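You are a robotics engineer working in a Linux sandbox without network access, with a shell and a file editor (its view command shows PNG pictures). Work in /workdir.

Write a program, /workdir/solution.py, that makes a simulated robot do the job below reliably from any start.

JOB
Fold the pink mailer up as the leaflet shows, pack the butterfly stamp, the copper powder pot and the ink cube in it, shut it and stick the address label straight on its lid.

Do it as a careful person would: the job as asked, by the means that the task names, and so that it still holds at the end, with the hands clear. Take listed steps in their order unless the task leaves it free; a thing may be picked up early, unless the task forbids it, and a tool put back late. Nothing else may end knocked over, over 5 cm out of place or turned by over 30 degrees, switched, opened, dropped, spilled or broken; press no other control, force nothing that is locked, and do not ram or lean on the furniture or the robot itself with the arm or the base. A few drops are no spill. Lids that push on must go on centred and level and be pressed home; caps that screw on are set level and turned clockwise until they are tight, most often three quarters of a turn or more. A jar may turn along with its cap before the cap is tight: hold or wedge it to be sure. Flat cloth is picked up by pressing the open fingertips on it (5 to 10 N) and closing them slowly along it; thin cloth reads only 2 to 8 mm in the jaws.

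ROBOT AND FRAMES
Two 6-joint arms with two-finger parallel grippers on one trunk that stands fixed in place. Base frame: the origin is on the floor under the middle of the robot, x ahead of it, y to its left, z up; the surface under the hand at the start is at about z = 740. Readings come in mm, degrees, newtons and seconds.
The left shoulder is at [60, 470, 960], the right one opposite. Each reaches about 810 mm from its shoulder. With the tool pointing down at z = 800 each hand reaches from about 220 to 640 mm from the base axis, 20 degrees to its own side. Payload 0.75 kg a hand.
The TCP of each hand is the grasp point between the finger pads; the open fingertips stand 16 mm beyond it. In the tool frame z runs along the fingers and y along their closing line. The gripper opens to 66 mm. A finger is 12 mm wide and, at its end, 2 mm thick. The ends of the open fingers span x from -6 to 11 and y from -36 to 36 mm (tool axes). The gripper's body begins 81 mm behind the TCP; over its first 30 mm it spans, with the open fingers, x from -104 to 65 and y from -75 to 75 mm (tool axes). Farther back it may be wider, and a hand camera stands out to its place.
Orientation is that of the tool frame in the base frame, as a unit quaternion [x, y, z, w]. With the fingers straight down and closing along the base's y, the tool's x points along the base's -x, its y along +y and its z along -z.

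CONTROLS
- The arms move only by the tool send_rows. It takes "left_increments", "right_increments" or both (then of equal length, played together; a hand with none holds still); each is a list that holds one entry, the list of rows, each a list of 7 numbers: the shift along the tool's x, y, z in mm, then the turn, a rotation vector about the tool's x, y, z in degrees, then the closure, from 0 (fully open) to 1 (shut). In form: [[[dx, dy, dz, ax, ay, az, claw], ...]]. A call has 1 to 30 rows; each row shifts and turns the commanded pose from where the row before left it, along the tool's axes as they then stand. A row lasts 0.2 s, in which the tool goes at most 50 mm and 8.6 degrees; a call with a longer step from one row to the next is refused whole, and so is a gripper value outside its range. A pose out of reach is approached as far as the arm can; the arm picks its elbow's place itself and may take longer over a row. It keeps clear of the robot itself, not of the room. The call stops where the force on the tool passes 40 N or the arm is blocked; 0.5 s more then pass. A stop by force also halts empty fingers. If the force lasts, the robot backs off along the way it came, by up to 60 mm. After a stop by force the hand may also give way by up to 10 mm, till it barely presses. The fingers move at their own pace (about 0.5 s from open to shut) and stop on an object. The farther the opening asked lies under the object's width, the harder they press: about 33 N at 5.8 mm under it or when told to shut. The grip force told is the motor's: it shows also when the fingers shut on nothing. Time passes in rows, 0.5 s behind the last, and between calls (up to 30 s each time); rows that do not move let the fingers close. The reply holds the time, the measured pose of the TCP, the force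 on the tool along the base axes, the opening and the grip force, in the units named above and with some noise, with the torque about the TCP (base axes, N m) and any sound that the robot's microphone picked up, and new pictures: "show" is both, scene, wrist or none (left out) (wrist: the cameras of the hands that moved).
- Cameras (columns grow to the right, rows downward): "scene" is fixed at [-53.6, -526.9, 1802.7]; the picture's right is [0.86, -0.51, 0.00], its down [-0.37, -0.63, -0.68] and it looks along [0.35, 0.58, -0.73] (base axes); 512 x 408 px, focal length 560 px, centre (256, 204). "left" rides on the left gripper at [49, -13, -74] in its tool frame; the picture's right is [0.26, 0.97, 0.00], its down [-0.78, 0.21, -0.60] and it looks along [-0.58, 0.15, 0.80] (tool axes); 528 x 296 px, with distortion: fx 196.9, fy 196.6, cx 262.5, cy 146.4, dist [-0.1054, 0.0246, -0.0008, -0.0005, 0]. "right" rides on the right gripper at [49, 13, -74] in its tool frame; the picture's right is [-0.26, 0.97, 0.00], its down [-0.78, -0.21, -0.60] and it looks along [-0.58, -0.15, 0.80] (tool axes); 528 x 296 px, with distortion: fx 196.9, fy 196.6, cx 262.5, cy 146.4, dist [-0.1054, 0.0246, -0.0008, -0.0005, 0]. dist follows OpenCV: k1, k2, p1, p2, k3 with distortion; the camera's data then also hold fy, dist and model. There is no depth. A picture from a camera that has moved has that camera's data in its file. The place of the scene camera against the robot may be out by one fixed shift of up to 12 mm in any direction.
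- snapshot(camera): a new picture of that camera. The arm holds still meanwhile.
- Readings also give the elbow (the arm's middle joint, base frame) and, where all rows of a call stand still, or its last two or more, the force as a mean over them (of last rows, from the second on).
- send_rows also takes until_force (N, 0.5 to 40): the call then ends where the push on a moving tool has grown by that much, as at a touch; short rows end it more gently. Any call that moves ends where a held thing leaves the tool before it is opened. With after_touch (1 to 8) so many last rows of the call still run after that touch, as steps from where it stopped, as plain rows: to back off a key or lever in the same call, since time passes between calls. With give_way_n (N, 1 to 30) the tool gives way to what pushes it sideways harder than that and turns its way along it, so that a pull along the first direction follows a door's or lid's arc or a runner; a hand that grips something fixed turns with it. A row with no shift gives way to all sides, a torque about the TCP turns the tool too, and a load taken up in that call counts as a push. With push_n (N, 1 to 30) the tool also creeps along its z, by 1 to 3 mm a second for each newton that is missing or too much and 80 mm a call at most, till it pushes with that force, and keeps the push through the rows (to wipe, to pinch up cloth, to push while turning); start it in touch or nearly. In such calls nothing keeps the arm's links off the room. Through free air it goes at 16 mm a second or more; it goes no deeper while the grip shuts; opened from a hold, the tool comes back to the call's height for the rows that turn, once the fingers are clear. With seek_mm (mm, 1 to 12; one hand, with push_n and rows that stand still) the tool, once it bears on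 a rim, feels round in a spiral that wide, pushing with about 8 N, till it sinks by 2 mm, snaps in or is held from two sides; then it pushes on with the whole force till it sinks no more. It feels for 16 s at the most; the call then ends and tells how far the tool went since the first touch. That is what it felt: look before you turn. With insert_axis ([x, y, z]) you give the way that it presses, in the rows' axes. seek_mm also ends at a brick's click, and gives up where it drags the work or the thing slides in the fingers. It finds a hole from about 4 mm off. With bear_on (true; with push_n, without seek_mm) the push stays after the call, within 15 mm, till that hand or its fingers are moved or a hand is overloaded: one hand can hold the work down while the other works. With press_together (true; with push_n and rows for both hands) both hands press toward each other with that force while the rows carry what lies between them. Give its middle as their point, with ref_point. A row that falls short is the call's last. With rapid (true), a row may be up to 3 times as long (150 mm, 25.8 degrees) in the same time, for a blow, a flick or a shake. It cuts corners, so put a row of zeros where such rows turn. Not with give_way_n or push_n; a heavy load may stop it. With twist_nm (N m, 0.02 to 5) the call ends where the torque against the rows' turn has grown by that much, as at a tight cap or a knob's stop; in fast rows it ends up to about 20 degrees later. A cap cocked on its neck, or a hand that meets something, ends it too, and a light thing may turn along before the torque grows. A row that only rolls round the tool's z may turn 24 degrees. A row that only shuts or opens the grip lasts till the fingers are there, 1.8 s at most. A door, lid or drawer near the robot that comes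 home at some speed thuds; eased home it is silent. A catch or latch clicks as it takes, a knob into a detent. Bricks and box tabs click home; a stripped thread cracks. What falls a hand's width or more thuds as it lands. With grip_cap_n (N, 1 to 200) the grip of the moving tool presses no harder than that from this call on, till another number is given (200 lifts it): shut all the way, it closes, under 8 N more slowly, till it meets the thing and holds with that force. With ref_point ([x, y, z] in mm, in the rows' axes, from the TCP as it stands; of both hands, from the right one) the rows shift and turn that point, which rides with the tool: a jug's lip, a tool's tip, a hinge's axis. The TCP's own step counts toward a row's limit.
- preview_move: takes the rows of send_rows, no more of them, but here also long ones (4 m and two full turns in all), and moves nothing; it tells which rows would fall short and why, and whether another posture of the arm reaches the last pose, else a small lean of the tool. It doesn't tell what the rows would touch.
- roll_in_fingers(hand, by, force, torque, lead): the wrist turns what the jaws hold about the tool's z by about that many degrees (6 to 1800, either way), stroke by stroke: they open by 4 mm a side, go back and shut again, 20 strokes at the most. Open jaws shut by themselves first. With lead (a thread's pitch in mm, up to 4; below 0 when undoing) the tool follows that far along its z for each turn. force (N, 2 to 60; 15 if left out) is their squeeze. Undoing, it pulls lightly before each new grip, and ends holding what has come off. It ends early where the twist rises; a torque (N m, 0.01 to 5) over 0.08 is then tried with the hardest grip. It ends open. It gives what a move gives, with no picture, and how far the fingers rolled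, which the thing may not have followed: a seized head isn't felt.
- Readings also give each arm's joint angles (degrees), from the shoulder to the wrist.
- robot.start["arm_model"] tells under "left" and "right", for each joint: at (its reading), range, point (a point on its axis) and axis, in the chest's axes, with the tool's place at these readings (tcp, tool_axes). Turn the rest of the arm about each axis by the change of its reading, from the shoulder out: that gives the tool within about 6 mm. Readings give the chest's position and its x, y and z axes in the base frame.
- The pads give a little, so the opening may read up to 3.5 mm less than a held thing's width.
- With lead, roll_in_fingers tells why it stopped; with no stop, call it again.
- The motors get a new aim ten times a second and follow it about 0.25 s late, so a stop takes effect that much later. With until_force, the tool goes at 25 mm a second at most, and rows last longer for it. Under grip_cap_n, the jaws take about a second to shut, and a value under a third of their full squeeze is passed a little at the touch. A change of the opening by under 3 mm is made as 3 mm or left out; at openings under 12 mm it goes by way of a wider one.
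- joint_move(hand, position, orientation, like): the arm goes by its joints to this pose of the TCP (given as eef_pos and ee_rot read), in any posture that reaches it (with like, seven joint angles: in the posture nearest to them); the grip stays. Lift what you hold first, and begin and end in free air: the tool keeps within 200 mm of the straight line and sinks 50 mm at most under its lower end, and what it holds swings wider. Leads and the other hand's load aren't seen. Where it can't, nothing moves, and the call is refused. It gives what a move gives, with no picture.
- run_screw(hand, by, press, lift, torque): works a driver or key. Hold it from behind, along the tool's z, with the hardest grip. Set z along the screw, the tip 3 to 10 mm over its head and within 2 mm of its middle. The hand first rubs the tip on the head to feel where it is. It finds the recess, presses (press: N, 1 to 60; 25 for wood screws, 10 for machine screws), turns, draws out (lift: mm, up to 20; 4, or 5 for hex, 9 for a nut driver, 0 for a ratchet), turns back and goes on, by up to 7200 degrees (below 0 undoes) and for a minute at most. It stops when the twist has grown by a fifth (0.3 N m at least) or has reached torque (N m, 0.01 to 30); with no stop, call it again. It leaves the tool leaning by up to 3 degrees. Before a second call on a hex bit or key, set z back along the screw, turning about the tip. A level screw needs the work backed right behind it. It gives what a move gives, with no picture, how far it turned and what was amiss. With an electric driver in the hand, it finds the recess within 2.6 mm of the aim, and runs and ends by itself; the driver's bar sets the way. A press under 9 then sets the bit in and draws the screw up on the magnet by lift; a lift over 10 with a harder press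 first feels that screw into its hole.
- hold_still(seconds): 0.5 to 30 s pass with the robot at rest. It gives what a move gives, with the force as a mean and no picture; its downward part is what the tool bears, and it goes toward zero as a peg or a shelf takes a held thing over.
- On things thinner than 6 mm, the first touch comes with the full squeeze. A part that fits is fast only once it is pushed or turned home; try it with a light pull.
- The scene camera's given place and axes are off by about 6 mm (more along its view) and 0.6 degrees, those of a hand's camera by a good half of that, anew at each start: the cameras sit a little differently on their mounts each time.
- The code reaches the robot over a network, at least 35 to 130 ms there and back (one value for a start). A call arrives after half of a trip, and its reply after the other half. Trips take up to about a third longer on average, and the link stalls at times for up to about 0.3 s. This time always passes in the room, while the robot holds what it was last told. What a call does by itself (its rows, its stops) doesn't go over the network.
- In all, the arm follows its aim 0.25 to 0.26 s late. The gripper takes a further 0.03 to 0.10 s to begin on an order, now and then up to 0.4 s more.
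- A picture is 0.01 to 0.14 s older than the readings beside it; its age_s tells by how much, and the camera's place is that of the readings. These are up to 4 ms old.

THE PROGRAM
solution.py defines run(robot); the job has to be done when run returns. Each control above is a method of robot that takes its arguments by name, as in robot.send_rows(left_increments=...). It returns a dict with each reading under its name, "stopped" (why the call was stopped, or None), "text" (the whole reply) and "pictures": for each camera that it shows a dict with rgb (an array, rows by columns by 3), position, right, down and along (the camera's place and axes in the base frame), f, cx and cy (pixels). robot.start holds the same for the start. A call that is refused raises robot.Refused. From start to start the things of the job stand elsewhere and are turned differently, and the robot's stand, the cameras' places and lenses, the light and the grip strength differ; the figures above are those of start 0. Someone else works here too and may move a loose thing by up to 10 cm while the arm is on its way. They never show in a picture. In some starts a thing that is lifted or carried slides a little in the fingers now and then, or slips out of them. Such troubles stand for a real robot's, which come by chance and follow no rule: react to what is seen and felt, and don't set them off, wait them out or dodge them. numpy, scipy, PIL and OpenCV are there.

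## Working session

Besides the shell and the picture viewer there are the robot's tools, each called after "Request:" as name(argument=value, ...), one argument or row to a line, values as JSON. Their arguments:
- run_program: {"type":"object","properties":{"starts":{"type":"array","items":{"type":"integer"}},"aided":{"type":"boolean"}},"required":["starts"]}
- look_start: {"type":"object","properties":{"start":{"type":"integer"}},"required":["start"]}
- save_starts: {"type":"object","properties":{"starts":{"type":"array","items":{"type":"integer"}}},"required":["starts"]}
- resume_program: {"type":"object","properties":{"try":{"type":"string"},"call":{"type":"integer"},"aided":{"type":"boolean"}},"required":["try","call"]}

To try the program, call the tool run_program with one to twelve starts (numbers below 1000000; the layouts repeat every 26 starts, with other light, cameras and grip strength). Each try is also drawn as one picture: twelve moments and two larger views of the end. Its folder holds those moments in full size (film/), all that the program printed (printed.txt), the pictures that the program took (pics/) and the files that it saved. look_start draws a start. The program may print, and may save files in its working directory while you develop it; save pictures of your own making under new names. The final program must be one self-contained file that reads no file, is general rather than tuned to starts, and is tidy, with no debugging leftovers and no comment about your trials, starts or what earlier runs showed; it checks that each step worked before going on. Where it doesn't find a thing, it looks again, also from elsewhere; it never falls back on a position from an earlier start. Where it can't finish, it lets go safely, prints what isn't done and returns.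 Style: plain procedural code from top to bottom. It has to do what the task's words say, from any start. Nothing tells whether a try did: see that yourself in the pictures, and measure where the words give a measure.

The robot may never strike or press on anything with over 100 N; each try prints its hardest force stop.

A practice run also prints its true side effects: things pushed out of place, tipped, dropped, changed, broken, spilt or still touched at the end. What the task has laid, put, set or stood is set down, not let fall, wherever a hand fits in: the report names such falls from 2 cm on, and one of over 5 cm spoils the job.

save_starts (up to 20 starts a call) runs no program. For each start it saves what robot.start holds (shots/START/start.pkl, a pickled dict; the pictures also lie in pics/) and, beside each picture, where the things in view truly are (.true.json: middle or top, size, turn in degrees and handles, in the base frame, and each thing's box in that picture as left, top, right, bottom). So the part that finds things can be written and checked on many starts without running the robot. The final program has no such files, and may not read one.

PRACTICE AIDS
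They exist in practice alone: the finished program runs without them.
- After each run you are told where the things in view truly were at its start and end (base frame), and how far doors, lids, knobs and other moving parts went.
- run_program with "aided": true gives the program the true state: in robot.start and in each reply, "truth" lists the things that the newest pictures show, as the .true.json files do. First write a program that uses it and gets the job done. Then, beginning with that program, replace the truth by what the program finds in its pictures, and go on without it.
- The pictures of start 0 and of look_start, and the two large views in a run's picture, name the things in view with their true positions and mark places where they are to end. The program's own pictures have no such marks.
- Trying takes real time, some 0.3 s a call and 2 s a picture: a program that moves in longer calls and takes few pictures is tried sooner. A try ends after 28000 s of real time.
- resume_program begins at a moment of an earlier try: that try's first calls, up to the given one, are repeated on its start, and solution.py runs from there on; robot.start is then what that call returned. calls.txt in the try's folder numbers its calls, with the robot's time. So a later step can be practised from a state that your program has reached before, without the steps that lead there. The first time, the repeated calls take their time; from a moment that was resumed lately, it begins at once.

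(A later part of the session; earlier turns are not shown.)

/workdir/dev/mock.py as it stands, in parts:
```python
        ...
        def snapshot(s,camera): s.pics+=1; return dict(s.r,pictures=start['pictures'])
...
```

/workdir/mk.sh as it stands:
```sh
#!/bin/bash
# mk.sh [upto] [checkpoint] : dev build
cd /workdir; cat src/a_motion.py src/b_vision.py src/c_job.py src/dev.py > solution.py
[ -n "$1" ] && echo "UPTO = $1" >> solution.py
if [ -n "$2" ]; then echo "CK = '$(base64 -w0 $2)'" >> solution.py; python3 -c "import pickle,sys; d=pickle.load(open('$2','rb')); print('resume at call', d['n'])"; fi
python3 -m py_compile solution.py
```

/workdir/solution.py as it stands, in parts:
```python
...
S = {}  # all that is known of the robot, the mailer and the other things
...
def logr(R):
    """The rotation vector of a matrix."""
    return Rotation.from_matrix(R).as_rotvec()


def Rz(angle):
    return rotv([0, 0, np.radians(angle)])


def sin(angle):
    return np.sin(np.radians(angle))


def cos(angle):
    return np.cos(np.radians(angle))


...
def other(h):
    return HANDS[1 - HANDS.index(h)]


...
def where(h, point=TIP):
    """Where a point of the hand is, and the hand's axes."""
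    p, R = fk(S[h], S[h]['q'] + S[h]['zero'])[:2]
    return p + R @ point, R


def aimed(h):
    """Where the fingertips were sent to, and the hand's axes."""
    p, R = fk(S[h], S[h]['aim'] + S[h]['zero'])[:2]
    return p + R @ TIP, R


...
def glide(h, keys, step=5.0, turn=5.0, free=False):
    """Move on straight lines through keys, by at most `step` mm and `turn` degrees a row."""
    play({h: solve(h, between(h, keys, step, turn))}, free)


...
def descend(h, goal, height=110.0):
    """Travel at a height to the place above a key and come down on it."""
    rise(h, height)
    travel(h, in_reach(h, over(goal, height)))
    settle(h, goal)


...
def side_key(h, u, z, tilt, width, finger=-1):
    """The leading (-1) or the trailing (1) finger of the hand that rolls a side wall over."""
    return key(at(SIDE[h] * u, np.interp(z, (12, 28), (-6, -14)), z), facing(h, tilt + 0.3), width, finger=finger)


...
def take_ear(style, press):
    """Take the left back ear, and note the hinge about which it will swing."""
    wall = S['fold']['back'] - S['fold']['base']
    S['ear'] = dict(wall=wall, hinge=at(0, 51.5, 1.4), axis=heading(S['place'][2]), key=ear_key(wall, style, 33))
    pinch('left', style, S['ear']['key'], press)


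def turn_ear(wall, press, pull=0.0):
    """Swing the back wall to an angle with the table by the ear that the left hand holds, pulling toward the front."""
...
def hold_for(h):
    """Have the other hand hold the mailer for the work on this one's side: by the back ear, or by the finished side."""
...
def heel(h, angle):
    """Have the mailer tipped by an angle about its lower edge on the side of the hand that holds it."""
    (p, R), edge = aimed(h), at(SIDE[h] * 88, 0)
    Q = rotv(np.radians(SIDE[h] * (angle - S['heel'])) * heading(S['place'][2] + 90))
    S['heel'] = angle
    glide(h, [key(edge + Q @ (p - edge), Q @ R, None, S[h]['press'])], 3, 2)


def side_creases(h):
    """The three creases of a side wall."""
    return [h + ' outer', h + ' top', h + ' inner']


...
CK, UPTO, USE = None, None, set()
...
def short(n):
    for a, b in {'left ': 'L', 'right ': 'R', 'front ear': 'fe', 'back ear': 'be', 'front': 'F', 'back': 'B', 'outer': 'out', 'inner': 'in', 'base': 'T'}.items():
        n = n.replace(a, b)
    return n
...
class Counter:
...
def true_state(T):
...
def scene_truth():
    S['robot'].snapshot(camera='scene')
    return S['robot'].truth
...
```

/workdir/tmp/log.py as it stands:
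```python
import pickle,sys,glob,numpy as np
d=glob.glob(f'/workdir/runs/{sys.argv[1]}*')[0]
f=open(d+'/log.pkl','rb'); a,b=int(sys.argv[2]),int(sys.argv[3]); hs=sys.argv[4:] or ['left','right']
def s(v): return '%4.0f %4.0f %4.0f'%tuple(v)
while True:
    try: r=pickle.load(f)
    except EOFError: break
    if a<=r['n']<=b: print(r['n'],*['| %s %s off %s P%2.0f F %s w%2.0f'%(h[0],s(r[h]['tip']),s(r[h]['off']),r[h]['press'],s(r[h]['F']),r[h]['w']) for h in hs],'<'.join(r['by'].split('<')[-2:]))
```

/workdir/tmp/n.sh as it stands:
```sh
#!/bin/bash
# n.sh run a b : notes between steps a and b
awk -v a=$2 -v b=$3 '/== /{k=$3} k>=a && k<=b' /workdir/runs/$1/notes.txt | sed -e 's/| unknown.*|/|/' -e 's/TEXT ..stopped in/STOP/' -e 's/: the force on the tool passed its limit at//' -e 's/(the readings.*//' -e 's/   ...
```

```bash
cd /workdir && ls runs | tail -60 | tr '\n' ' '; echo; for r in $(ls runs | grep -E '^07[5-9]|^083'); do if [ -f runs/$r/notes.txt ]; then echo "# $r"; tmp/n.sh $r 13 14 220 | grep -E 'probe (76|backed|pinch|free)|roll_side|STOP' | sed -e 's/[LR][fb]e=[0-9]* //g' -e 's/| moved.*err/e/' -e 's/| roll_side.*//' | cut -c1-130; fi; done | head -150
```

```text
068_start16 068_start19 068_start20 068_start3 068_start4 068_start9 069_start4 070_start4 071_start4 072_start0 072_start13 072_start16 072_start19 072_start3 072_start9 073_start0 074_start0 074_start11 074_start19 074_start3 074_start6 074_start9 075_start0 076_start12 076_start17 076_start18 076_start21 076_start24 076_start25 076_start4 077_start27 077_start28 077_start33 077_start34 077_start36 077_start39 078_start31 078_start40 078_start41 078_start42 078_start46 078_start48 078_start49 079_start49 080_start1000 080_start1001 081_start1002 081_start1003 081_start1004 081_start1005 081_start1006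 081_start1007 082_start1008 082_start1009 082_start1010 082_start1011 082_start1012 082_start1030 083_start1003 083_start1011 
# 075_start0
# 076_start12
 311 probe 76 [-4 3 -2] Rin=8 Rtop=91 Rout=90 F=86 | l off [0 2 4] w2.0 r off [ 2 2 -2] w34.0 
 320 [400 40 -90] B=75 F=86 Rin=16 e [1 0 0.8] Rout~49 Rtop~47 
 328 probe backed [-1 -0 -0] Rtop=84 Rin=32 Rout=90 | l off [0 2 4] w2.0 r off [5 6 1] w36.8 
 333 probe pinch [ 0 1 -0] Rout=90 Rin=107 Rtop=73 | l off [-0 2 4] w2.0 r off [ 4 3 -2] w8.4 
 340 probe free [-2 2 -2] Rtop=81 Rin=98 Rout=90 T=2 | l off [-0 2 4] w2.0 r off [ 1 1 -1] w32.8 CLICK
 350 [404 35 -87] B=88 F=89 Rin=95 T=3 e [2 0 0.7] Rout~86 Rtop~90 
# 076_start17
 303 probe 76 [-6 4 -3] Rin=8 Rtop=91 F=88 Rout=90 | l off [-0 -2 1] w1.9 r off [-2 -2 -1] w33.8 
 312 [404 125 -89] B=79 F=88 Rin=14 e [-0 -2 0.3] Rout~50 Rtop~48 
 321 probe backed [-1 2 -0] Rtop=96 Rin=22 Rout=90 | l off [ 0 -2 1] w1.9 r off [ 3 5 -0] w36.5 
 326 probe pinch [ 0 3 -0] Rin=107 Rout=90 Rtop=73 | l off [-1 -2 1] w1.9 r off [ 2 3 -0] w8.4 
 333 probe free [2 4 0] Rtop=78 Rin=101 Rout=90 | l off [-2 -1 1] w1.9 r off [ 1 1 -2] w32.7 
 342 [407 123 -87] B=89 F=89 Rin=91 e [1 0 0.4] Rout~87 Rtop~90 
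# 076_start18
 318 probe 76 [-5 4 -3] Rin=14 Rtop=79 Rout=90 F=90 | l off [-1 7 4] w2.0 r off [-1 2 3] w34.7 
 327 [410 72 -91] B=71 F=89 Rin=20 e [2 2 0.4] Rout~48 Rtop~45 
 335 [423 64 -88] Rin=20 Rtop=45 Rout=49 F=89 T=19 e [14 -1 0.7] Rtop~35 Rin~9 B~22 
 347 [410 61 -87] B=60 F=89 e [1 0 0] Rout~47 Rtop~44 Rin~19 
 355 [418 60 -86] Rin=20 Rtop=45 Rout=48 F=89 T=21 e [16 -1 1.1] Rtop~28 Rin~12 B~19 
 364 [405 57 -85] B=64 F=89 e [ 1 -0 0.3] Rout~48 Rtop~41 Rin~22 
 372 [414 54 -83] Rin=20 Rtop=45 Rout=48 F=89 T=23 e [18 -1 1.8] Rout~55 Rtop~22 B~17 
 387 [399 50 -82] B=64 F=89 e [ 1 -1 -0.1] Rout~48 Rtop~34 Rin~30 
 395 [407 49 -81] Rin=20 Rtop=45 F=89 Rout=48 T=25 e [19 1 1] Rout~58 Rtop~5 Rin~33 B~15 
 407 [387 46 -82] B=52 F=89 e [ 1 -0 0.2] Rout~49 Rtop~19 Rin~45 
 415 [396 44 -80] Rin=20 Rtop=45 F=89 Rout=48 T=29 e [22 4 0.5] Rout~76 Rtop~17 Rin~-39 B~7 
 423 [367 38 -78] B=39 F=89 e [ 1 -0 -0.1] Rout~49 Rtop~19 Rin~44 
 432 [358 30 -78] Rin=20 Rtop=45 Rout=48 F=89 e [ 1 1 -0] Rtop~20 Rin~45 B~40 
 445 [359 29 -78] B=81 F=89 e [ 1 -0 0.1] Rout~48 Rtop~21 Rin~44 
 455 probe backed [-1 0 -0] Rtop=81 Rin=32 Rout=90 | l off [1 2 3] w2.0 r off [3 4 1] w38.6 
 460 probe pinch [-1 0 -0] Rin=106 Rout=90 Rtop=75 | l off [1 2 3] w2.0 r off [ 4 3 -0] w8.7 
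 467 probe free [ 0 1 -0] Rtop=77 Rin=102 Rout=90 | l off [0 2 3] w2.0 r off [-0 -0 -1] w32.8 
 477 [359 30 -78] B=88 F=89 Rin=97 e [1 1 0.7] Rout~87 Rtop~90 Rin~90 
# 076_start21
 322 probe 76 [-4 4 -2] Rin=8 Rtop=85 Rout=90 F=90 | l off [-2 -0 3] w1.8 r off [-2 4 3] w34.2 
 331 [400 46 -90] B=79 F=90 Rin=10 e [-0 -3 0.4] Rout~50 Rtop~46 
 340 probe backed [ 0 3 -0] Rtop=95 Rin=17 Rout=90 | l off [-2 -0 3] w1.8 r off [1 3 2] w38.5 
 345 probe pinch [ 0 3 -0] Rin=105 Rout=90 Rtop=75 | l off [-1 -0 3] w1.8 r off [2 2 0] w8.5 
 352 probe free [1 3 0] Rtop=79 Rin=100 Rout=90 | l off [-1 -0 3] w1.8 r off [ 1 1 -1] w32.8 
 360 [400 46 -89] B=88 F=91 Rin=90 e [ 0 -2 0.1] Rout~88 Rtop~90 
# 076_start24
 306 probe 76 [-4 2 -2] Rin=8 Rtop=90 F=90 Rout=90 | l off [-1 3 1] w2.0 r off [-1 -2 -1] w33.9 
 315 [392 88 -89] B=78 F=90 Rin=11 e [-2 0 0.3] Rout~49 Rtop~46 Rin~16 
 325 probe backed [ 1 2 -0] Rtop=96 Rin=18 Rout=90 | l off [-1 3 1] w2.0 r off [4 5 2] w37.1 
 330 probe pinch [ 2 3 -0] Rin=105 Rout=90 Rtop=75 | l off [-2 4 1] w2.0 r off [ 4 2 -0] w8.2 
 337 probe free [ 2 3 -0] Rtop=79 Rin=100 Rout=90 | l off [-2 3 1] w2.0 r off [ 0 0 -1] w32.8 
 346 [392 89 -89] B=88 F=90 Rin=85 e [-1 -1 0.3] Rout~88 Rtop~90 
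# 076_start25
 307 probe 76 [ 0 3 -1] Rin=8 Rtop=85 F=91 Rout=90 | l off [-2 2 2] w1.9 r off [-0 3 2] w34.2 
 316 [398 92 -90] B=78 F=91 Rin=9 e [-1 1 0.3] Rout~48 Rtop~46 Rin~16 
 324 probe backed [3 2 0] Rtop=90 Rin=21 Rout=90 | l off [-5 5 3] w1.9 r off [3 5 3] w36.8 
 329 probe pinch [ 3 3 -0] Rin=106 Rout=90 Rtop=74 | l off [-5 5 3] w1.9 r off [ 3 2 -0] w8.3 
 336 probe free [ 3 3 -0] Rtop=78 Rin=102 Rout=90 | l off [-5 5 3] w1.9 r off [ 0 0 -1] w33.3 
 346 [401 94 -89] B=87 F=90 Rin=93 e [-0 1 0.3] Rout~88 Rtop~90 
# 076_start4
 327 probe 76 [-5 3 -2] Rin=13 Rtop=85 Rout=88 F=91 | l off [-5 3 0] w1.8 r off [-0 5 3] w34.1 
 336 [423 100 -90] B=72 F=91 Rin=19 e [-3 -0 0.5] Rout~48 Rtop~47 
 344 [426 99 -90] Rin=19 Rtop=47 Rout=48 e [-1 0 0] B~42 
 353 [427 96 -89] B=81 F=91 e [-2 -1 0.3] Rout~48 Rtop~47 Rin~18 
 361 probe backed [ 1 5 -1] Rtop=89 Rin=31 Rout=88 | l off [-4 3 2] w1.8 r off [1 1 2] w37.2 
 366 probe pinch [ 1 4 -0] Rin=106 Rout=90 Rtop=75 | l off [-3 3 2] w1.8 r off [ 1 -1 0] w8.3 
 373 probe free [ 1 3 -0] Rtop=78 Rin=101 Rout=90 | l off [-3 3 2] w1.8 r off [-1 -2 -1] w33.3 
 383 [425 97 -89] B=88 F=89 Rin=87 e [-2 -1 0.5] Rout~89 Rtop~90 
# 077_start27
 312 probe 76 [-3 3 -2] Rin=8 Rtop=87 Rout=90 F=87 | l off [-2 1 -1] w1.8 r off [1 5 3] w34.5 
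 321 [406 50 -88] B=79 F=87 Rin=11 e [ 0 -1 0.4] Rout~49 Rtop~46 
 329 probe backed [-1 2 0] Rtop=98 Rin=20 Rout=90 | l off [-2 0 -1] w1.8 r off [3 3 0] w36.6 
 334 probe pinch [-0 3 -0] Rin=106 Rout=90 Rtop=74 B=88 | l off [-3 1 -1] w1.8 r off [2 1 0] w8.5 
 341 probe free [-1 3 -1] Rtop=78 Rin=101 Rout=90 | l off [-3 1 -1] w1.8 r off [ 1 -1 -3] w32.4 
 351 [404 52 -89] B=88 F=88 Rin=92 e [ 0 -1 0.3] Rout~88 Rtop~90 
# 077_start28
 318 probe 76 [-2 2 -2] Rin=8 Rtop=87 Rout=90 F=89 | l off [-1 1 2] w1.9 r off [0 5 3] w34.6 
 327 [414 92 -91] B=79 F=89 Rin=10 e [-1 -0 0.1] Rout~50 Rtop~46 Rin~15 
 335 probe backed [ 1 1 -0] Rtop=98 Rin=17 Rout=90 | l off [-2 1 2] w1.9 r off [3 4 3] w36.5 
 336 STOP row 12 (right hand): the held thing left the tool; the commanded pose is now the measured one']
 342 probe pinch [1 3 0] Rin=106 Rout=90 Rtop=74 B=88 | l off [-4 1 2] w1.9 r off [1 1 0] w8.4 
 349 probe free [-1 2 -0] Rtop=78 Rin=100 Rout=90 | l off [-3 -0 3] w1.9 r off [ 1 1 -1] w33.4 
 357 [415 91 -88] B=88 F=89 Rin=85 e [-1 -2 0.1] Rout~89 Rtop~90 
# 077_start33
 381 probe 76 [-2 3 -2] Rin=9 Rtop=80 F=88 Rout=90 | l off [1 0 5] w1.8 r off [-3 4 6] w34.6 
 390 [398 42 -90] B=79 F=88 e [ 0 -1 0.7] Rout~49 Rtop~45 Rin~14 
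 400 probe backed [ 1 1 -0] Rtop=96 Rin=14 Rout=90 | l off [-0 0 6] w1.8 r off [2 1 2] w38.1 
 405 probe pinch [ 1 2 -0] Rin=106 Rout=90 Rtop=74 | l off [-1 1 6] w1.8 r off [ 2 -2 -0] w8.2 
 412 probe free [-0 2 -1] Rtop=79 Rin=100 Rout=90 | l off [-0 1 6] w1.8 r off [-1 -2 -1] w32.6 
 421 [398 43 -91] B=88 F=89 e [ 1 -1 0.1] Rout~88 Rtop~90 Rin~90 
# 077_start34
 326 probe 76 [-2 2 -2] Rin=8 Rtop=90 F=89 Rout=90 | l off [-1 -1 2] w1.9 r off [-0 -1 -0] w34.8 
 335 [409 51 -90] B=79 F=89 Rin=12 e [-1 -1 0.2] Rout~50 Rtop~48 
 343 probe backed [ 1 1 -1] Rtop=98 Rin=20 Rout=90 | l off [-1 -1 2] w1.9 r off [ 4 2 -0] w36.2 
 348 probe pinch [ 2 2 -1] Rin=107 Rout=90 Rtop=74 | l off [-2 1 2] w1.9 r off [3 0 0] w8.1 
 355 probe free [ 2 2 -1] Rtop=78 Rin=101 Rout=90 | l off [-2 0 2] w1.9 r off [-0 -1 -1] w32.7 
 364 [409 52 -90] B=88 F=90 Rin=85 e [-2 -1 0.6] Rout~89 Rtop~90 
# 077_start36
 303 probe 76 [-2 3 -3] Rin=8 Rtop=95 F=89 Rout=90 | l off [4 2 5] w1.9 r off [ 0 -2 -3] w34.0 
 312 [396 47 -90] B=77 F=89 Rin=14 e [-0 2 1.1] Rout~49 Rtop~47 
 322 probe backed [ 1 -1 -1] Rtop=94 Rin=22 Rout=90 | l off [3 1 5] w1.9 r off [5 6 1] w36.7 
 327 probe pinch [ 0 0 -1] Rin=107 Rout=90 Rtop=74 | l off [3 1 5] w1.9 r off [ 4 3 -1] w8.4 
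 334 probe free [ 2 -1 -1] Rtop=79 Rin=100 Rout=90 | l off [3 2 5] w1.9 r off [ 1 1 -1] w32.7 
 344 [399 45 -89] B=87 F=88 e [-0 -0 0.6] Rout~87 Rtop~90 Rin~90 
# 077_start39
 314 probe 76 [-4 3 -1] Rin=8 Rtop=83 F=88 Rout=90 | l off [-5 4 2] w2.0 r off [-3 6 4] w34.6 
 323 [393 58 -90] B=75 F=88 Rin=12 e [-1 -1 -0.1] Rout~51 Rtop~45 
 331 probe backed [ 1 1 -0] Rtop=90 Rin=20 Rout=91 | l off [-4 3 2] w2.0 r off [2 3 4] w37.6 
 336 probe pinch [ 1 2 -0] Rin=107 Rout=90 Rtop=73 | l off [-4 3 2] w2.0 r off [ 3 -1 -1] w8.2 
 343 probe free [-0 2 -1] Rtop=77 Rin=102 Rout=90 | l off [-4 3 2] w2.0 r off [-1 -1 -1] w32.7 
 353 [402 49 -85] B=89 F=89 Rin=97 T=5 e [ 3 0 -0.3] Rout~88 Rtop~90 Rin~90 
# 078_start31
 351 probe 76 [-3 1 -1] Rin=8 Rtop=86 F=89 Rout=90 | l off [-2 3 0] w1.9 r off [-1 6 3] w34.6 
 360 [393 50 -91] B=78 F=89 Rin=10 e [-1 -0 -0.6] Rout~49 Rtop~47 Rin~16 
 369 probe backed [-0 1 1] Rtop=99 Rin=17 Rout=90 | l off [-2 2 0] w1.9 r off [4 6 0] w36.9 
 374 probe pinch [-1 4 -1] Rin=106 Rout=90 Rtop=74 | l off [-4 3 0] w1.9 r off [ 1 1 -0] w8.4 
 381 probe free [-1 4 -1] Rtop=78 Rin=101 Rout=90 | l off [-4 3 0] w1.9 r off [-0 -0 -2] w32.7 
 389 [389 53 -93] B=89 F=89 Rin=91 e [-1 -0 0.1] Rout~89 Rtop~90 
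# 078_start40
 333 probe 76 [-2 4 -1] Rin=7 Rtop=89 F=91 Rout=90 | l off [-0 3 3] w2.0 r off [-1 1 3] w34.6 
 342 [360 8 -89] B=78 F=91 Rin=14 e [-1 -2 -0.1] Rout~50 Rtop~48 
 351 probe backed [1 2 0] Rtop=97 Rin=22 Rout=90 | l off [-0 2 3] w2.0 r off [2 3 1] w36.4 
 356 probe pinch [ 1 3 -0] Rin=106 Rout=90 Rtop=74 | l off [-0 3 3] w2.0 r off [2 2 0] w8.3 
 363 probe free [1 3 0] Rtop=78 Rin=101 Rout=90 | l off [-0 3 3] w2.0 r off [ 1 1 -1] w32.8 
 372 [361 9 -89] B=88 F=90 Rin=85 e [-0 -1 -0.1] Rout~88 Rtop~90 
# 078_start41
 406 probe 76 [-2 2 -2] Rin=9 Rtop=88 Rout=90 F=91 | l off [-2 2 1] w2.0 r off [1 5 2] w34.4 
 415 [402 109 -90] B=75 F=91 Rin=11 e [-2 0 0.4] Rout~50 Rtop~46 
 424 probe backed [ 2 -0 -0] Rtop=96 Rin=23 Rout=90 F=91 | l off [-1 2 1] w2.0 r off [ 4 3 -0] w36.5 
 429 probe pinch [ 2 1 -1] Rin=106 Rout=90 Rtop=74 B=85 | l off [-1 2 1] w2.0 r off [ 4 1 -1] w8.3 
 436 probe free [ 2 -0 -1] Rtop=78 Rin=101 Rout=90 | l off [-1 2 1] w2.0 r off [ 1 -0 -2] w32.8 
 446 [401 108 -91] B=85 F=88 Rin=90 e [-2 -1 -0] Rout~88 Rtop~90 
# 078_start42
 321 probe 76 [-4 0 -3] Rin=8 Rtop=94 Rout=90 F=89 | l off [-1 1 1] w1.8 r off [ 2 1 -2] w34.5 
 330 [394 49 -90] B=78 F=89 Rin=14 e [-1 1 0.5] Rout~49 Rtop~48 
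 340 probe backed [ 2 0 -0] Rtop=96 Rin=22 Rout=90 | l off [0 0 0] w1.8 r off [ 4 6 -0] w35.4 
 343 STOP row 3 (right hand): the held thing left the tool; the commanded pose is now the measured one']
 347 probe pinch [ 2 2 -1] Rin=107 Rout=90 Rtop=73 B=88 | l off [-2 2 2] w1.8 r off [ 1 -1 -1] w8.4 
 354 probe free [ 1 2 -2] Rtop=78 Rin=101 Rout=90 | l off [-1 1 2] w1.8 r off [ 2 1 -2] w33.3 
 364 [402 46 -86] B=88 F=89 Rin=97 e [-1 1 0.9] Rout~87 Rtop~90 Rin~90 
# 078_start46
 329 probe 76 [-7 4 -3] Rin=8 Rtop=88 Rout=90 F=90 | l off [-5 2 0] w1.6 r off [ 1 1 -0] w34.4 
 338 [378 40 -90] B=74 F=89 Rin=16 e [1 0 0.1] Rout~49 Rtop~47 
 341 [378 40 -90] B=80 F=89 Rin=16 e [1 0 0.1] Rout~48 Rtop~46 
 349 probe backed [-1 -0 -0] Rtop=87 Rin=24 Rout=90 | l off [-2 1 1] w1.6 r off [3 5 1] w38.4 
 354 probe pinch [ 1 2 -0] Rin=106 Rout=90 Rtop=74 B=90 | l off [-4 3 1] w2.0 r off [ 2 1 -0] w8.4 
 361 probe free [-1 1 -2] Rtop=78 Rin=101 Rout=90 | l off [-2 2 1] w1.6 r off [ 0 0 -2] w33.2 
 371 [376 41 -91] B=90 F=88 Rin=96 e [1 1 0.7] Rout~87 Rtop~90 Rin~90 
# 078_start48
 327 probe 76 [-6 3 -2] Rin=22 Rtop=83 F=88 Rout=90 | l off [-4 2 2] w1.7 r off [-4 -4 -4] w34.2 
 336 [416 123 -89] B=73 F=88 Rin=21 e [-1 0 0.1] Rout~49 Rtop~47 
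 339 [416 121 -89] B=80 F=88 Rin=21 e [-0 -2 -0] Rout~50 Rtop~47 
 346 STOP row 5 (left hand) 49 N 
 368 [406 118 -92] B=80 F=88 e [ 0 -1 -0.2] Rout~50 Rtop~50 Rin~33 
```

```bash
cd /workdir && python3 tmp/log.py 083_start1011 334 425 left | cut -c1-170; sed -n 1,60p src/b_vision.py
```

```text
334 | l  -86   60   27 off   -2   -3   -3 P 0 F   -8  -10    3 w33 hold_for<crease_side:1752
335 | l  -85   61   27 off   -0   -1   -3 P 0 F    4    4   -4 w33 hold_for<crease_side:1752
336 | l  -84   64   30 off    0    2   -1 P 0 F   14   14   -4 w33 hold_for<crease_side:1752
337 | l  -84   65   30 off   -1    1    0 P 0 F    7    8    1 w 2 hold_for<crease_side:1752
338 | l  -86   63   29 off   -1    1   -1 P 6 F   -1   -1    6 w 2 hold_for<crease_side:1752
339 | l  -88   40   30 off   -3    2    2 P11 F    1    1   12 w 2 hold_for<crease_side:1752
342 | l  -88   42   30 off   -3    2    1 P11 F   10    7    4 w 2 heel<crease_side:1754
343 | l  -88   42   30 off   -3    1    1 P11 F    8    5    3 w 2 descend<crease_side:1755
344 | l  -89   42   30 off   -4    1    1 P11 F    7    5    3 w 2 descend<crease_side:1755
345 | l  -89   42   30 off   -4    1    1 P11 F    7    4    3 w 2 descend<crease_side:1755
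346 | l  -89   42   30 off   -4    1    1 P11 F    7    4    2 w 2 descend<crease_side:1755
347 | l  -89   42   30 off   -4    1    1 P11 F    4    2    2 w 2 glide<crease_side:1756
349 | l  -87   42   30 off   -5    1    1 P11 F  -11   -6   14 w 2 heel<crease_side:1758
350 | l  -86   42   30 off   -4    1    1 P11 F   -8   -4   12 w 2 glide<crease_side:1759
351 | l  -86   42   30 off   -4    1    1 P11 F   -8   -3   12 w 2 glide<crease_side:1759
353 | l  -85   42   30 off   -4    2    1 P11 F   -8   -3   13 w 2 glide<crease_side:1761
355 | l  -86   41   33 off   -4    7    9 P11 F    0    4   21 w 2 set_back_wall<crease_side:1763
356 | l  -85   42   31 off   -3    6    5 P11 F   -2    1    7 w 2 set_back_wall<crease_side:1763
357 | l  -85   42   31 off   -3    6    5 P11 F   -3    0    5 w 2 glide<crease_side:1764
359 | l  -85   42   30 off   -3    6    5 P11 F   -0    1    4 w 2 glide<crease_side:1766
361 | l  -85   42   30 off   -3    6    5 P11 F   -2    1    4 w 2 glide<crease_side:1768
362 | l  -85   42   30 off   -3    6    5 P11 F   -2    1    5 w 2 look<crease_side:1771
365 | l  -86   47   32 off   -3    5    3 P11 F   -0    1    4 w 2 hold_for<roll_side:1795
368 | l  -85   44   31 off   -3    4    4 P11 F    3    5   12 w 2 hold_for<roll_side:1795
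371 | l  -85   45   31 off   -3    4    4 P11 F    1    5   14 w 2 descend<roll_side:1798
372 | l  -85   44   31 off   -3    4    4 P11 F    1    6   14 w 2 descend<roll_side:1798
373 | l  -85   44   31 off   -4    4    4 P11 F    1    5   14 w 2 descend<roll_side:1798
374 | l  -85   44   31 off   -4    3    4 P11 F    2    5   14 w 2 glide<roll_side:1801
376 | l  -85   42   32 off   -4    7   10 P11 F    1    6   20 w 2 set_back_wall<roll_side:1808
377 | l  -86   42   30 off   -4    6    7 P11 F   -7   -3   11 w 2 set_back_wall<roll_side:1808
378 | l  -86   43   30 off   -4    6    7 P11 F   -6   -2    9 w 2 glide<roll_side:1809
380 | l  -85   43   30 off   -4    6    6 P11 F   -5    0    7 w 2 glide<roll_side:1811
382 | l  -85   43   30 off   -3    6    6 P11 F   -5    0    7 w 2 glide<roll_side:1815
383 | l  -85   43   30 off   -3    6    6 P11 F   -5   -1    8 w 2 grip<roll_side:1817
385 | l  -85   43   30 off   -3    6    6 P11 F   -5   -0    8 w 2 press_side<roll_side:1823
386 | l  -85   43   30 off   -3    6    6 P11 F   -4   -1    8 w 2 press_side<roll_side:1823
387 | l  -85   43   30 off   -3    6    6 P11 F   -4    0    8 w 2 press_side<roll_side:1823
388 | l  -84   42   30 off   -2    6    6 P11 F   -3    0    9 w 2 press_side<roll_side:1823
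389 | l  -84   42   30 off   -2    6    6 P11 F   -3   -0    7 w 2 press_side<roll_side:1823
390 | l  -84   42   30 off   -2    6    6 P11 F   -3   -1    7 w 2 press_side<roll_side:1823
392 | l  -84   42   30 off   -2    6    6 P11 F   -3   -0    8 w 2 press_side<roll_side:1823
393 | l  -84   42   30 off   -2    6    6 P11 F   -3   -0    8 w 2 press_side<roll_side:1823
394 | l  -84   43   30 off   -2    6    6 P11 F   -2    2    6 w 2 press_side<roll_side:1823
395 | l  -84   43   30 off   -2    6    6 P11 F   -3    2    6 w 2 press_side<roll_side:1823
396 | l  -84   42   30 off   -2    6    6 P11 F   -4    0    9 w 2 press_side<roll_side:1823
397 | l  -84   42   30 off   -2    6    6 P11 F   -3    1    8 w 2 look<roll_side:1825
398 | l  -84   42   30 off   -2    6    6 P11 F   -3    1    8 w 2 look<roll_side:1825
401 | l  -86   47   32 off   -2    4    4 P11 F   -1    2    6 w 2 hold_for<roll_side:1795
404 | l  -85   46   31 off   -2    5    5 P11 F    1    3   14 w 2 hold_for<roll_side:1795
407 | l  -85   46   31 off   -3    4    5 P11 F   -0    4   14 w 2 descend<roll_side:1805
408 | l  -85   46   31 off   -3    4    5 P11 F    1    3   15 w 2 descend<roll_side:1805
409 | l  -85   46   31 off   -3    4    5 P11 F    0    4   15 w 2 descend<roll_side:1805
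410 | l  -85   46   31 off   -3    4    5 P11 F    1    4   15 w 2 descend<roll_side:1805
411 | l  -86   45   31 off   -3    4    5 P11 F   -0    3   16 w 2 glide<roll_side:1806
413 | l  -83   47   45 off   -0   11   25 P11 F   -8   -1   36 w 2 set_back_wall<roll_side:1808
414 | l  -83   49   40 off   -0   11   18 P11 F    3    8   17 w 2 set_back_wall<roll_side:1808
415 | l  -85   48   39 off   -2   11   17 P11 F    1    5   19 w 2 glide<roll_side:1809
417 | l  -85   48   38 off   -3   11   16 P11 F    1    6   19 w 2 glide<roll_side:1811
419 | l  -82   45   38 off    0    8   17 P11 F    2    3   17 w 2 glide<roll_side:1815
420 | l  -82   45   38 off    0    8   17 P11 F    1    3   19 w 2 grip<roll_side:1817
422 | l  -82   44   38 off    1    7   17 P11 F    2    2   18 w 2 glide<roll_side:1815
423 | l  -82   44   38 off    1    7   16 P11 F    1    1   20 w 2 grip<roll_side:1817
425 | l  -82   44   38 off    1    7   16 P11 F    0    2   20 w 2 
# ---------------------------------------------------------------- the shape of the mailer

def edge_points(outline, step):
    """Points about `step` apart along an open run of corners, and the outline's normal at each."""
    points, normals = [], []
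    for a, b in zip(outline, outline[1:]):
        length = np.linalg.norm(b - a)
        n = max(1, int(length / step))
        points += [a + (b - a) * (i + 0.5) / n for i in range(n)]
        normals += [[(a - b)[1] / length, (b - a)[0] / length]] * n
    return np.array(points), np.array(normals)


def blank_outline():
    """The corners (u, v) of the flat blank, from the middle of the tuck flap round and back to it."""
    lid = [(0, 252.7), (54, 252.7), (62.2, 249.6), (68, 244.6), (71.6, 238.2), (73.1, 231), (73.2, 205.9),
           (78.2, 205.9), (78.2, 198.9), (121.8, 183.7), (121.8, 150.1), (113.9, 136.4), (105.7, 124.9),
           (97.5, 116.4), (88, 109.7), (79, 106.7), (79, 105.3)]
    side = [(86, 105.3), (86, 103.3), (108.5, 101.5), (133.2, 87.2), (133.2, 58.6), (129.6, 54.4), (130, 53.2),
            (142.9, 53.2), (142.9, 49.5), (200.3, 46.2), (200.3, 9.2), (203.1, 7.2)]
    notch = [(11, -105.3), (9.5, -99.6), (5.5, -95.6), (0, -94.1)]
    half = lid + side + [(u, -v) for u, v in side[::-1]] + notch
    return np.array(half + [(-u, v) for u, v in half[-2::-1]], float)


def make_panels():
    """Each panel: its parent, a point on its crease, the direction it lies in, and its outline on the flat blank."""
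    def both(half):
        return half + [(-u, v) for u, v in half[::-1]]

    front = [(84.8, -51.5), (86, -105.3), (11, -105.3), (9.5, -99.6), (5.5, -95.6), (1, -94.1)]
    tuck = [(73.2, 204.7), (73.1, 231), (71.6, 238.2), (68, 244.6), (62.2, 249.6), (54, 252.7)]
    ear = [(84.8, 53.4), (129.6, 54.4), (133.2, 58.6), (133.2, 87.2), (108.5, 101.5), (84.8, 103.3)]
    outer = [(88.2, -53.2), (142.2, -53.2), (142.2, 53.2), (88.2, 53.2)]
    top = [(141.25, -49.5), (148.1, -49.2), (148.1, 49.2), (141.25, 49.5)]
    inner = [(148.1, -49.2), (200.3, -46.2), (200.3, -9.2), (203.1, -7.2), (203.1, 7.2), (200.3, 9.2), (200.3, 46.2),
             (148.1, 49.2)]
    wing = [(76.8, 106.3), (88, 109.7), (97.5, 116.4), (105.7, 124.9), (113.9, 136.4), (121.8, 150.1), (121.8, 183.7),
            (76.8, 199.4)]
    panels = {'base': (None, (0, 51.5), (0, -1), both([(88.2, -51.5), (88.2, 51.5)])),
              'front': ('base', (0, -51.5), (0, -1), both(front)),
              'back': ('base', (0, 51.5), (0, 1), both([(84.8, 51.5), (86, 105.0)])),
              'lid': ('back', (0, 104.6), (0, 1), both([(78.6, 104.6), (78.2, 205.4)])),
              'tuck': ('lid', (0, 204.7), (0, 1), both(tuck))}
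    for h, s in SIDE.items():
        for name, parent, crease, outline in (('front ear', 'front', 84.8, [(u, -v) for u, v in ear]),
                                              ('back ear', 'back', 84.8, ear),
                                              ('outer', 'base', 88.2, outer),
                                              ('top', h + ' outer', 141.25, top),
                                              ('inner', h + ' top', 148.1, inner),
                                              ('wing', 'lid', 76.8, wing)):
            panels[h + ' ' + name] = (parent, (s * crease, 0), (s, 0), [(s * u, v) for u, v in outline])
    return panels


def panel_edge(outline):
    """Points (u, v, 0) all round a panel."""
    return np.pad(edge_points(np.array(outline + outline[:1], float), 3)[0], ((0, 0), (0, 1)))
```

```bash
cd /workdir && cat > tmp/exp1.py <<'EOF'

def bprobe(tag):
    S['robot'].snapshot(camera='right')
    T = dict(S['robot'].truth)
    T.update(scene_truth())
    place, fold = true_state(T)
    h = 'left'
    r = S['reply']
    print('%-14s' % tag, 'B %.1f T %.1f Lbe %.0f Lfe %.0f F %.0f' % tuple(fold.get(n, -99) for n in ('back', 'base', 'left back ear', 'left front ear', 'front')), 'd', (place - S['place']).round(1),
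          'off', ((where(h)[0] - aimed(h)[0]) @ Rz(S['place'][2])).round(1), 'rot', (np.degrees(logr(where(h)[1] @ aimed(h)[1].T)) @ Rz(S['place'][2])).round(1),
          'F', (np.array(r['left_wrist_force']) @ Rz(S['place'][2])).round(), 'M', (np.array(r['left_torque']) @ Rz(S['place'][2])).round(2), 'grip', r['left_gripper_force'], r['left_gripper_width'])

def run(robot):
    import base64
    d = pickle.loads(base64.b64decode(CK))
    S.clear(); S.update(d['S']); S['robot'] = Counter(robot, d['n'])
    S['creases'] = ['back']
    take_ear('high ear', 6)
    bprobe('taken')
    for a, P in ((60, 11), (75, 11), (82, 11), (86, 11), (90, 11), (93, 11), (96, 11), (92, 11), (92, 16), (92, 21), (92, 11), (82, 11), (82, 18), (92, 18)):
        turn_ear(a, P)
        bprobe('%d P%d' % (a, P))
EOF
./mk.sh 15 runs/083_start1011/ck_12.pkl && cat tmp/exp1.py >> solution.py
```

```text
resume at call 331
```

Request:
resume_program(
  try="083_start1011",
  call=331,
  aided=true,
)

```text
start 1011: the program ran to its end; ended at 732 s after 51 calls; force stops 0; side effects: kit box left back ear is still touched; picture: runs/084_start1011/film.png
truly, at the start (base frame, mm): pink mailer middle [332.0, -33.0, 741.0], turned -118.0 degrees; butterfly stamp middle [455.0, 206.0, 752.0], turned 76.0 degrees; pink mailer inside top [335.0, -35.0, 743.0], turned -118.0 degrees; copper powder pot middle [380.0, 243.0, 758.0], turned -6.0 degrees; ink cube middle [293.0, 287.0, 750.0], turned -74.0 degrees; address label middle [508.0, -315.0, 815.0], turned -87.0 degrees; pink mailer right back ear middle [348.0, -164.0, 741.0], turned to 0.0 degrees (shut 90.0, open 0.0); pink mailer right outer wall middle [277.0, -134.0, 741.0], turned to -0.0 degrees (shut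 90.0, open 0.0); pink mailer back wall middle [401.0, -71.0, 741.0], turned to -0.0 degrees (shut 90.0, open 0.0); pink mailer right wall top middle [263.0, -161.0, 741.0], turned to -0.0 degrees (shut 90.0, open 0.0); pink mailer right inner wall middle [249.0, -186.0, 741.0], turned to 0.0 degrees (shut 90.0, open 0.0); pink mailer right front ear middle [213.0, -91.0, 741.0], turned to -0.0 degrees (shut 90.0, open 0.0); pink mailer right lid wing middle [422.0, -192.0, 741.0], turned to 0.0 degrees (shut 90.0, open 0.0); pink mailer front wall middle [264.0, 4.0, 741.0], turned to 0.0 degrees (shut 90.0, open 0.0); pink mailer lid middle [468.0, -107.0, 741.0], turned to -0.0 degrees (shut 90.0, open 0.0); pink mailer left back ear middle [450.0, 24.0, 741.0], turned to 0.0 degrees (shut 90.0, open 0.0)
truly, at the end (base frame, mm): pink mailer middle [363.0, 5.0, 741.0], turned -89.0 degrees; butterfly stamp middle [497.0, 218.0, 752.0], turned 19.0 degrees; pink mailer inside top [367.0, 5.0, 743.0], turned -89.0 degrees; copper powder pot middle [380.0, 243.0, 758.0], turned -6.0 degrees; address label middle [508.0, -315.0, 815.0], turned -87.0 degrees; pink mailer left back ear middle [390.0, 91.0, 766.0], turned to 89.1 degrees (shut 90.0, open 0.0); pink mailer left outer wall middle [361.0, 120.0, 742.0], turned to 0.8 degrees (shut 90.0, open 0.0); pink mailer left lid wing middle [410.0, 102.0, 845.0], turned to 0.0 degrees (shut 90.0, open 0.0); pink mailer back wall middle [413.0, 6.0, 768.0], turned to 92.1 degrees (shut 90.0, open 0.0); pink mailer left inner wall middle [361.0, 179.0, 743.0], turned to -0.0 degrees (shut 90.0, open 0.0); pink mailer front wall middle [311.0, 4.0, 768.0], turned to 89.8 degrees (shut 90.0, open 0.0); pink mailer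 lid middle [411.0, 6.0, 844.0], turned to -0.5 degrees (shut 90.0, open 0.0); pink mailer right lid wing middle [412.0, -90.0, 845.0], turned to 0.0 degrees (shut 90.0, open 0.0); pink mailer right back ear middle [392.0, -79.0, 766.0], turned to 90.6 degrees (shut 90.0, open 0.0); pink mailer tuck flap middle [409.0, 6.0, 917.0], turned to -0.0 degrees (shut 90.0, open 0.0); pink mailer right front ear middle [335.0, -81.0, 767.0], turned to 88.3 degrees (shut 90.0, open 0.0)
truly, parts that move: pink mailer right back ear turns from 90 (shut) to 0 (open) degrees: 0 at the start, 0 to 172 on the way, 90.6 at the end; pink mailer right outer wall turns from 90 (shut) to 0 (open) degrees: -0 at the start, -0 to 0.6 on the way, 0.1 at the end; pink mailer back wall turns from 90 (shut) to 0 (open) degrees: -0 at the start, -0 to 92.8 on the way, 92.1 at the end; pink mailer right wall top turns from 90 (shut) to 0 (open) degrees: -0 at the start, -0 to 0.2 on the way, 0.1 at the end; pink mailer right inner wall turns from 90 (shut) to 0 (open) degrees: 0 at the start, 0 to 0 on the way, -0 at the end; pink mailer right front ear turns from 90 (shut) to 0 (open) degrees: -0 at the start, -69.7 to 171.6 on the way, 88.3 at the end; pink mailer right lid wing turns from 90 (shut) to 0 (open) degrees: 0 at the start, 0 to 0 on the way, 0 at the end; pink mailer front wall turns from 90 (shut) to 0 (open) degrees: 0 at the start, 0 to 158.8 on the way, 89.8 at the end
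taken          B 33.9 T 0.0 Lbe 90 Lfe 86 F 90 d [-0.   2.7 -0.3] off [-1.4  0.4 -2.5] rot [-0.1  0.1  0.1] F [-1. -2.  6.] M [ 0.2 -0.1 -0. ] grip 29.2 1.8
60 P11         B 60.1 T 0.0 Lbe 90 Lfe 86 F 90 d [-2.   4.7  0.8] off [-4.9 -0.4 -2.3] rot [-0.3  0.6  1. ] F [10. 11.  2.] M [-0.1  0.1  0.1] grip 28.9 1.8
75 P11         B 74.8 T 0.0 Lbe 89 Lfe 86 F 90 d [-2.   4.7  1.4] off [-5.9  0.  -1.6] rot [-0.4  0.2  0.9] F [6. 6. 0.] M [-0.1 -0.3 -0.1] grip 28.1 1.8
82 P11         B 82.0 T 0.0 Lbe 90 Lfe 86 F 90 d [-2.   4.7  1.4] off [-6.2 -0.1 -1.4] rot [-0.5  0.2  1.6] F [1. 2. 9.] M [-0.1 -0.3 -0.1] grip 28.6 1.8
86 P11         B 85.9 T 0.0 Lbe 90 Lfe 86 F 90 d [-2.   4.7  1.4] off [-6.1  0.1 -1.2] rot [-0.4  0.2  1.3] F [1. 3. 9.] M [-0.1 -0.3 -0.1] grip 29.1 1.8
90 P11         B 89.8 T 0.0 Lbe 90 Lfe 86 F 90 d [-2.   4.7  1.4] off [-6.2  0.5 -0.7] rot [-0.6  0.   1.3] F [ 0.  2. 11.] M [-0.2 -0.2 -0. ] grip 28.9 1.8
93 P11         B 92.8 T 0.0 Lbe 90 Lfe -99 F 90 d [-2.   4.7  1.4] off [-6.2  0.8 -0.8] rot [-0.6  0.2  1.4] F [ 1.  1. 11.] M [-0.3 -0.2 -0.1] grip 28.6 1.8
96 P11         B 92.8 T 0.0 Lbe 90 Lfe -99 F 90 d [-2.   4.7  1.4] off [-6.3  2.3  0.3] rot [-0.6  0.1  1.4] F [-1.  1. 12.] M [-0.3 -0.2 -0.1] grip 29.6 1.8
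92 P11         B 89.0 T 0.0 Lbe 90 Lfe -99 F 90 d [-2.   4.7  1.4] off [-5.9  1.8 -0. ] rot [0.1 0.4 1.1] F [-3. -1.  4.] M [0.4 0.1 0.1] grip 29.0 1.8
92 P16         B 89.3 T 0.0 Lbe 89 Lfe -99 F 90 d [-2.   4.7  1.4] off [-6.2  1.9 -0.4] rot [-0.2  0.6  0.8] F [ 3.  2. 16.] M [0.7 0.1 0. ] grip 29.4 1.8
92 P21         B 91.1 T 0.0 Lbe 89 Lfe -99 F 90 d [-2.   4.7  1.4] off [-6.5  1.2 -0.9] rot [-0.3  0.6  0.9] F [ 4.  3. 18.] M [0.5 0.1 0.1] grip 28.4 1.8
92 P11         B 91.4 T 0.0 Lbe 90 Lfe -99 F 90 d [-2.   4.7  1.4] off [-6.1  1.1 -0.7] rot [-0.4  0.2  1.3] F [ 0. -0.  0.] M [-0.1 -0.   0.1] grip 28.8 1.8
82 P11         B 81.4 T 0.0 Lbe 90 Lfe 86 F 90 d [-2.   3.7  0.3] off [-5.1  0.9 -1.5] rot [-0.4  0.4  1.4] F [2. 0. 0.] M [0.  0.1 0.2] grip 29.0 1.8
82 P18         B 82.2 T 0.0 Lbe 89 Lfe 86 F 90 d [-2.   3.7  0.3] off [-4.9  1.1 -2. ] rot [-0.1  0.5  0.7] F [ 9.  5. 15.] M [0.5 0.1 0. ] grip 29.2 1.8
92 P18         B 92.1 T 0.0 Lbe 89 Lfe 86 F 90 d [-2.   3.7  1. ] off [-5.5  1.  -1.4] rot [-0.8  0.4  1.1] F [ 6.  6. 15.] M [ 0.1 -0.3 -0.1] grip 28.8 1.8
```

```bash
cd /workdir && python3 tmp/log.py 083_start1011 350 358 right | cut -c1-170; python3 tmp/log.py 083_start1011 373 381 right | cut -c1-170;  python3 tmp/log.py 083_start1011 410 416 right | cut -c1-170; ls runs/083_start1011/pics | awk -F_ '$1>=350 && $1<=382' | grep png | tr '\n' ' '; tmp/n.sh 083_start1003 13 14 220 | sed -e 's/[L][fb]e=[0-9]* //g' | cut -c1-170
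```

```text
350 | r   77  -20   93 off   18   -1    5 P 0 F    9   -4    2 w66 glide<crease_side:1759
351 | r   58  -19   88 off   -1   -1   -0 P 0 F    9   -4    3 w66 glide<crease_side:1759
353 | r   40  -18   74 off   -1   -0   -3 P 0 F   -8    4   -4 w58 glide<crease_side:1761
355 | r   41  -18   74 off    0   -1   -3 P 0 F   -3    0   -2 w58 set_back_wall<crease_side:1763
356 | r   42  -19   74 off    1   -1   -3 P 0 F   -3    1   -3 w58 set_back_wall<crease_side:1763
357 | r   26  -17   60 off   -3   -0    1 P 0 F   10   -3    5 w34 glide<crease_side:1764
373 | r  166  -14   58 off   -1   -1   -1 P 0 F   -5    3   -4 w14 descend<roll_side:1798
374 | r   81  -12   54 off   -0   -2   -0 P 0 F    8   -4    4 w49 glide<roll_side:1801
376 | r   80  -13   54 off   -2   -2   -1 P 0 F    7   -4    7 w49 set_back_wall<roll_side:1808
377 | r   79  -13   54 off   -2   -2   -1 P 0 F    6   -2    4 w49 set_back_wall<roll_side:1808
378 | r   70   -9   42 off    3    2    1 P 0 F   14   -4    9 w37 glide<roll_side:1809
380 | r   73  -10   16 off   -3   -4    5 P 0 F   -0   -5   17 w30 glide<roll_side:1811
410 | r  104  -17   33 off    0   -0   -1 P 0 F   -1   -1   -2 w66 descend<roll_side:1805
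411 | r   68  -11   55 off   -2   -1    1 P 0 F    8   -3    3 w50 glide<roll_side:1806
413 | r   68  -11   54 off   -1   -0    0 P 0 F   10   -3    4 w50 set_back_wall<roll_side:1808
414 | r   68  -11   54 off   -1   -0    0 P 0 F    6   -1    3 w50 set_back_wall<roll_side:1808
415 | r   69   -7   44 off    2    5    4 P 0 F   17   -2    9 w36 glide<roll_side:1809
351_left.png 355_left.png 356_right.png 357_scene.png 373_left.png 374_right.png 375_scene.png  363 == 13 crease the right side
 375 [411 112 -89] B=81 F=89 Rbe=92 | moved [-1 3 1] err [-1 1 0.1] Rout~3 Rtop~-1 Rin~-1 | crease_side:1752
 380 probe heeled [-0 -0 1] Lout=6 Rfe=90 B=81 T=6 | l off [-3 -2 -2] w1.9 r off [-0 -2 -2] w66.0 
 384 probe up [-3 1 -2] Rin=4 Rtop=6 Rfe=90 Rout=84 Rbe=92 | l off [-3 -2 -1] w1.9 r off [ 2 1 -1] w66.0 
 386 probe 70 [-4 1 -2] Rin=7 Rtop=77 Rfe=90 Rout=78 Rbe=87 | l off [-3 -1 -2] w1.9 r off [ 5 0 -4] w58.0 
 390 probe 76 [-5 2 -3] Rin=8 Rtop=91 Rfe=90 Rout=90 F=90 Rbe=90 | l off [-2 1 1] w1.9 r off [ 2 1 -0] w34.4 
 392 probe 118 [-5 1 -3] Rin=30 Rtop=99 Rfe=90 Rout=90 Rbe=90 F=90 | l off [-2 2 1] w1.9 r off [-2 1 2] w9.9 
 396 [405 113 -92] B=86 F=90 Rin=13 | moved [-6 1 -3] err [-1 0 0.2] Rout~50 Rtop~48 | crease_side:1771
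 396 == 14 roll the right side over
 399 [404 113 -92] B=76 F=90 Rin=13 | moved [-1 0 0] err [-2 0 0.3] Rout~50 Rtop~48 | roll_side:1795
 404 probe over [ 2 -0 0] Rtop=75 Rin=22 Rfe=89 Rout=86 Rbe=90 | l off [-2 0 -0] w1.9 r off [-1 -1 1] w48.7 
 408 probe backed [2 1 0] Rtop=70 Rin=40 Rout=90 Rfe=90 Rbe=96 | l off [-3 5 3] w1.9 r off [3 6 7] w36.9 
 410 probe curl [2 1 0] Rin=88 Rfe=90 Rout=90 Rtop=67 Rbe=93 | l off [-3 5 3] w1.9 r off [-2 -2 7] w28.8 
 413 probe pinch [ 1 2 -1] Rfe=90 Rin=112 Rout=90 Rtop=68 Rbe=90 | l off [-3 5 3] w1.9 r off [ 2 -2 -1] w8.1 
 420 probe free [-0 -1 -1] Rin=64 Rtop=51 Rfe=90 Rout=52 Rbe=85 | l off [-1 3 2] w1.9 r off [-1 -3 -1] w32.5 
 429 [401 111 -92] B=80 F=88 Rbe=92 | moved [-3 -3 -0] err [-2 -1 0.7] Rout~55 Rtop~65 Rin~63 | roll_side:1825
 432 [401 114 -91] B=70 F=88 Rbe=92 | moved [0 3 1] err [-1 2 0.9] Rout~52 Rtop~53 Rin~55 | roll_side:1795
 435 [401 111 -91] B=78 F=88 Rbe=92 | moved [-0 -3 -0] err [-2 -1 0.1] Rout~53 Rtop~51 Rin~54 | roll_side:1795
 440 probe over [ 3 2 -0] Rin=67 Rtop=46 Rfe=90 Rout=80 Rbe=92 | l off [-2 1 2] w1.9 r off [ 2 -2 -3] w49.6 
 441 STOP row 5 (left hand) 49 N 
 455 [405 129 -96] Rin=63 Rtop=42 Rfe=90 Rout=52 F=88 Rbe=85 | moved [ 4 18 -5] err [-2 -1 0.2] Rin~57 B~46 | 
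 464 [405 130 -95] B=81 F=88 | moved [-0 1 1] err [-2 0 0.4] Rout~53 Rtop~43 Rin~55 | roll_side:1795
 469 probe over [ 1 1 -0] Rin=63 Rtop=43 Rfe=90 Rout=82 Rbe=92 | l off [-3 0 -1] w1.9 r off [ 1 -2 -3] w50.5 
 473 probe backed [ 0 1 -0] Rtop=56 Rin=68 Rout=90 Rfe=91 Rbe=92 | l off [-1 2 1] w1.9 r off [3 4 0] w36.9 
 475 probe curl [ 0 2 -0] Rin=86 Rout=88 Rfe=89 Rtop=70 Rbe=89 | l off [-2 3 1] w1.9 r off [-3 -1 6] w30.4 
 478 probe pinch [-1 2 -2] Rin=106 Rout=90 Rfe=90 Rtop=74 Rbe=90 | l off [-2 2 1] w1.9 r off [ 2 -0 -0] w8.1 
 485 probe free [-3 1 -2] Rtop=77 Rin=102 Rout=90 Rfe=90 Rbe=89 | l off [-0 2 1] w1.9 r off [ 1 0 -2] w32.5 
 488 TEXT ['heard: click']
 494 [399 132 -97] B=87 F=89 Rin=98 | moved [-6 1 -2] err [-2 2 0.2] Rout~86 Rtop~90 Rin~90 | roll_side:1825
```

```bash
cd /workdir && cat > tmp/exph.py <<'EOF'

def bprobe(tag):
    T = {}
    for c in ('right', 'left', 'scene'):
        S['robot'].snapshot(camera=c)
        T.update(S['robot'].truth)
    place, fold = true_state(T)
    h = 'left'
    r = S['reply']
    print('%-10s' % tag, ' '.join('%s %.1f' % (short(n), fold[n]) for n in ('back', 'base', 'left back ear', 'left front ear', 'front', 'lid', 'right wing', 'right back ear', 'right front ear', 'right outer', 'right top', 'right inner') if n in fold and (abs(fold[n]) > 0.5)), 'd', (place - S['place']).round(),
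          'off', ((where(h)[0] - aimed(h)[0]) @ Rz(S['place'][2])).round(), 'r', ((where('right')[0] - aimed('right')[0]) @ Rz(S['place'][2])).round())

def start(robot):
    import base64
    d = pickle.loads(base64.b64decode(CK))
    S.clear(); S.update(d['S']); S['robot'] = Counter(robot, d['n'])
    S['creases'] = side_creases('right') + ['back']
EOF
cat > tmp/exp2.py <<'EOF'

def run(robot):
    start(robot)
    h = 'right'
    def about_foot(angle, radius):
        u, z = 88.2 + radius * cos(angle), 1.4 + radius * sin(angle)
        return side_key(h, u, z, np.interp(angle, (45, 88), (30, 15)), 66, 1)

    def about_top(angle, radius, lead=0):
        u, z = 88.2 - radius * sin(angle) - lead * cos(angle), 54.4 + radius * cos(angle) - lead * sin(angle)
        return side_key(h, u, z, 15, np.interp(angle, (40, 70, 95), (66, 42, 10)), 1)

    hold_for(h)
    S['clicked'] = False
    heel(other(h), 6.5)
    descend(h, side_key(h, 208, 14, 30, 66, 1))
    glide(h, [side_key(h, 187, 12, 30, 66, 1)])
    heel(other(h), 0)
    glide(h, [about_foot(a, r) for a, r in ((15, 98), (30, 96), (45, 94), (60, 90), (75, 84), (88, 79))])
    bprobe('up')
    glide(h, [about_top(10, 25, 9), about_top(40, 25, 9), about_top(65, 25, 9)], 4)
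    bprobe('65')
    glide(h, [about_top(50, 25)], 4)
    bprobe('50')
    for a in (85, 88, 91, 94, 96, 92.5):
        turn_ear(a, 11)
        bprobe('%d' % a)
    glide(h, [about_top(40, 27)], 4)
    bprobe('back 40')
    turn_ear(92.5, 18)
    bprobe('P18')
EOF
./mk.sh 15 runs/083_start1011/ck_12.pkl && cat tmp/exph.py tmp/exp2.py >> solution.py
```

```text
resume at call 331
```

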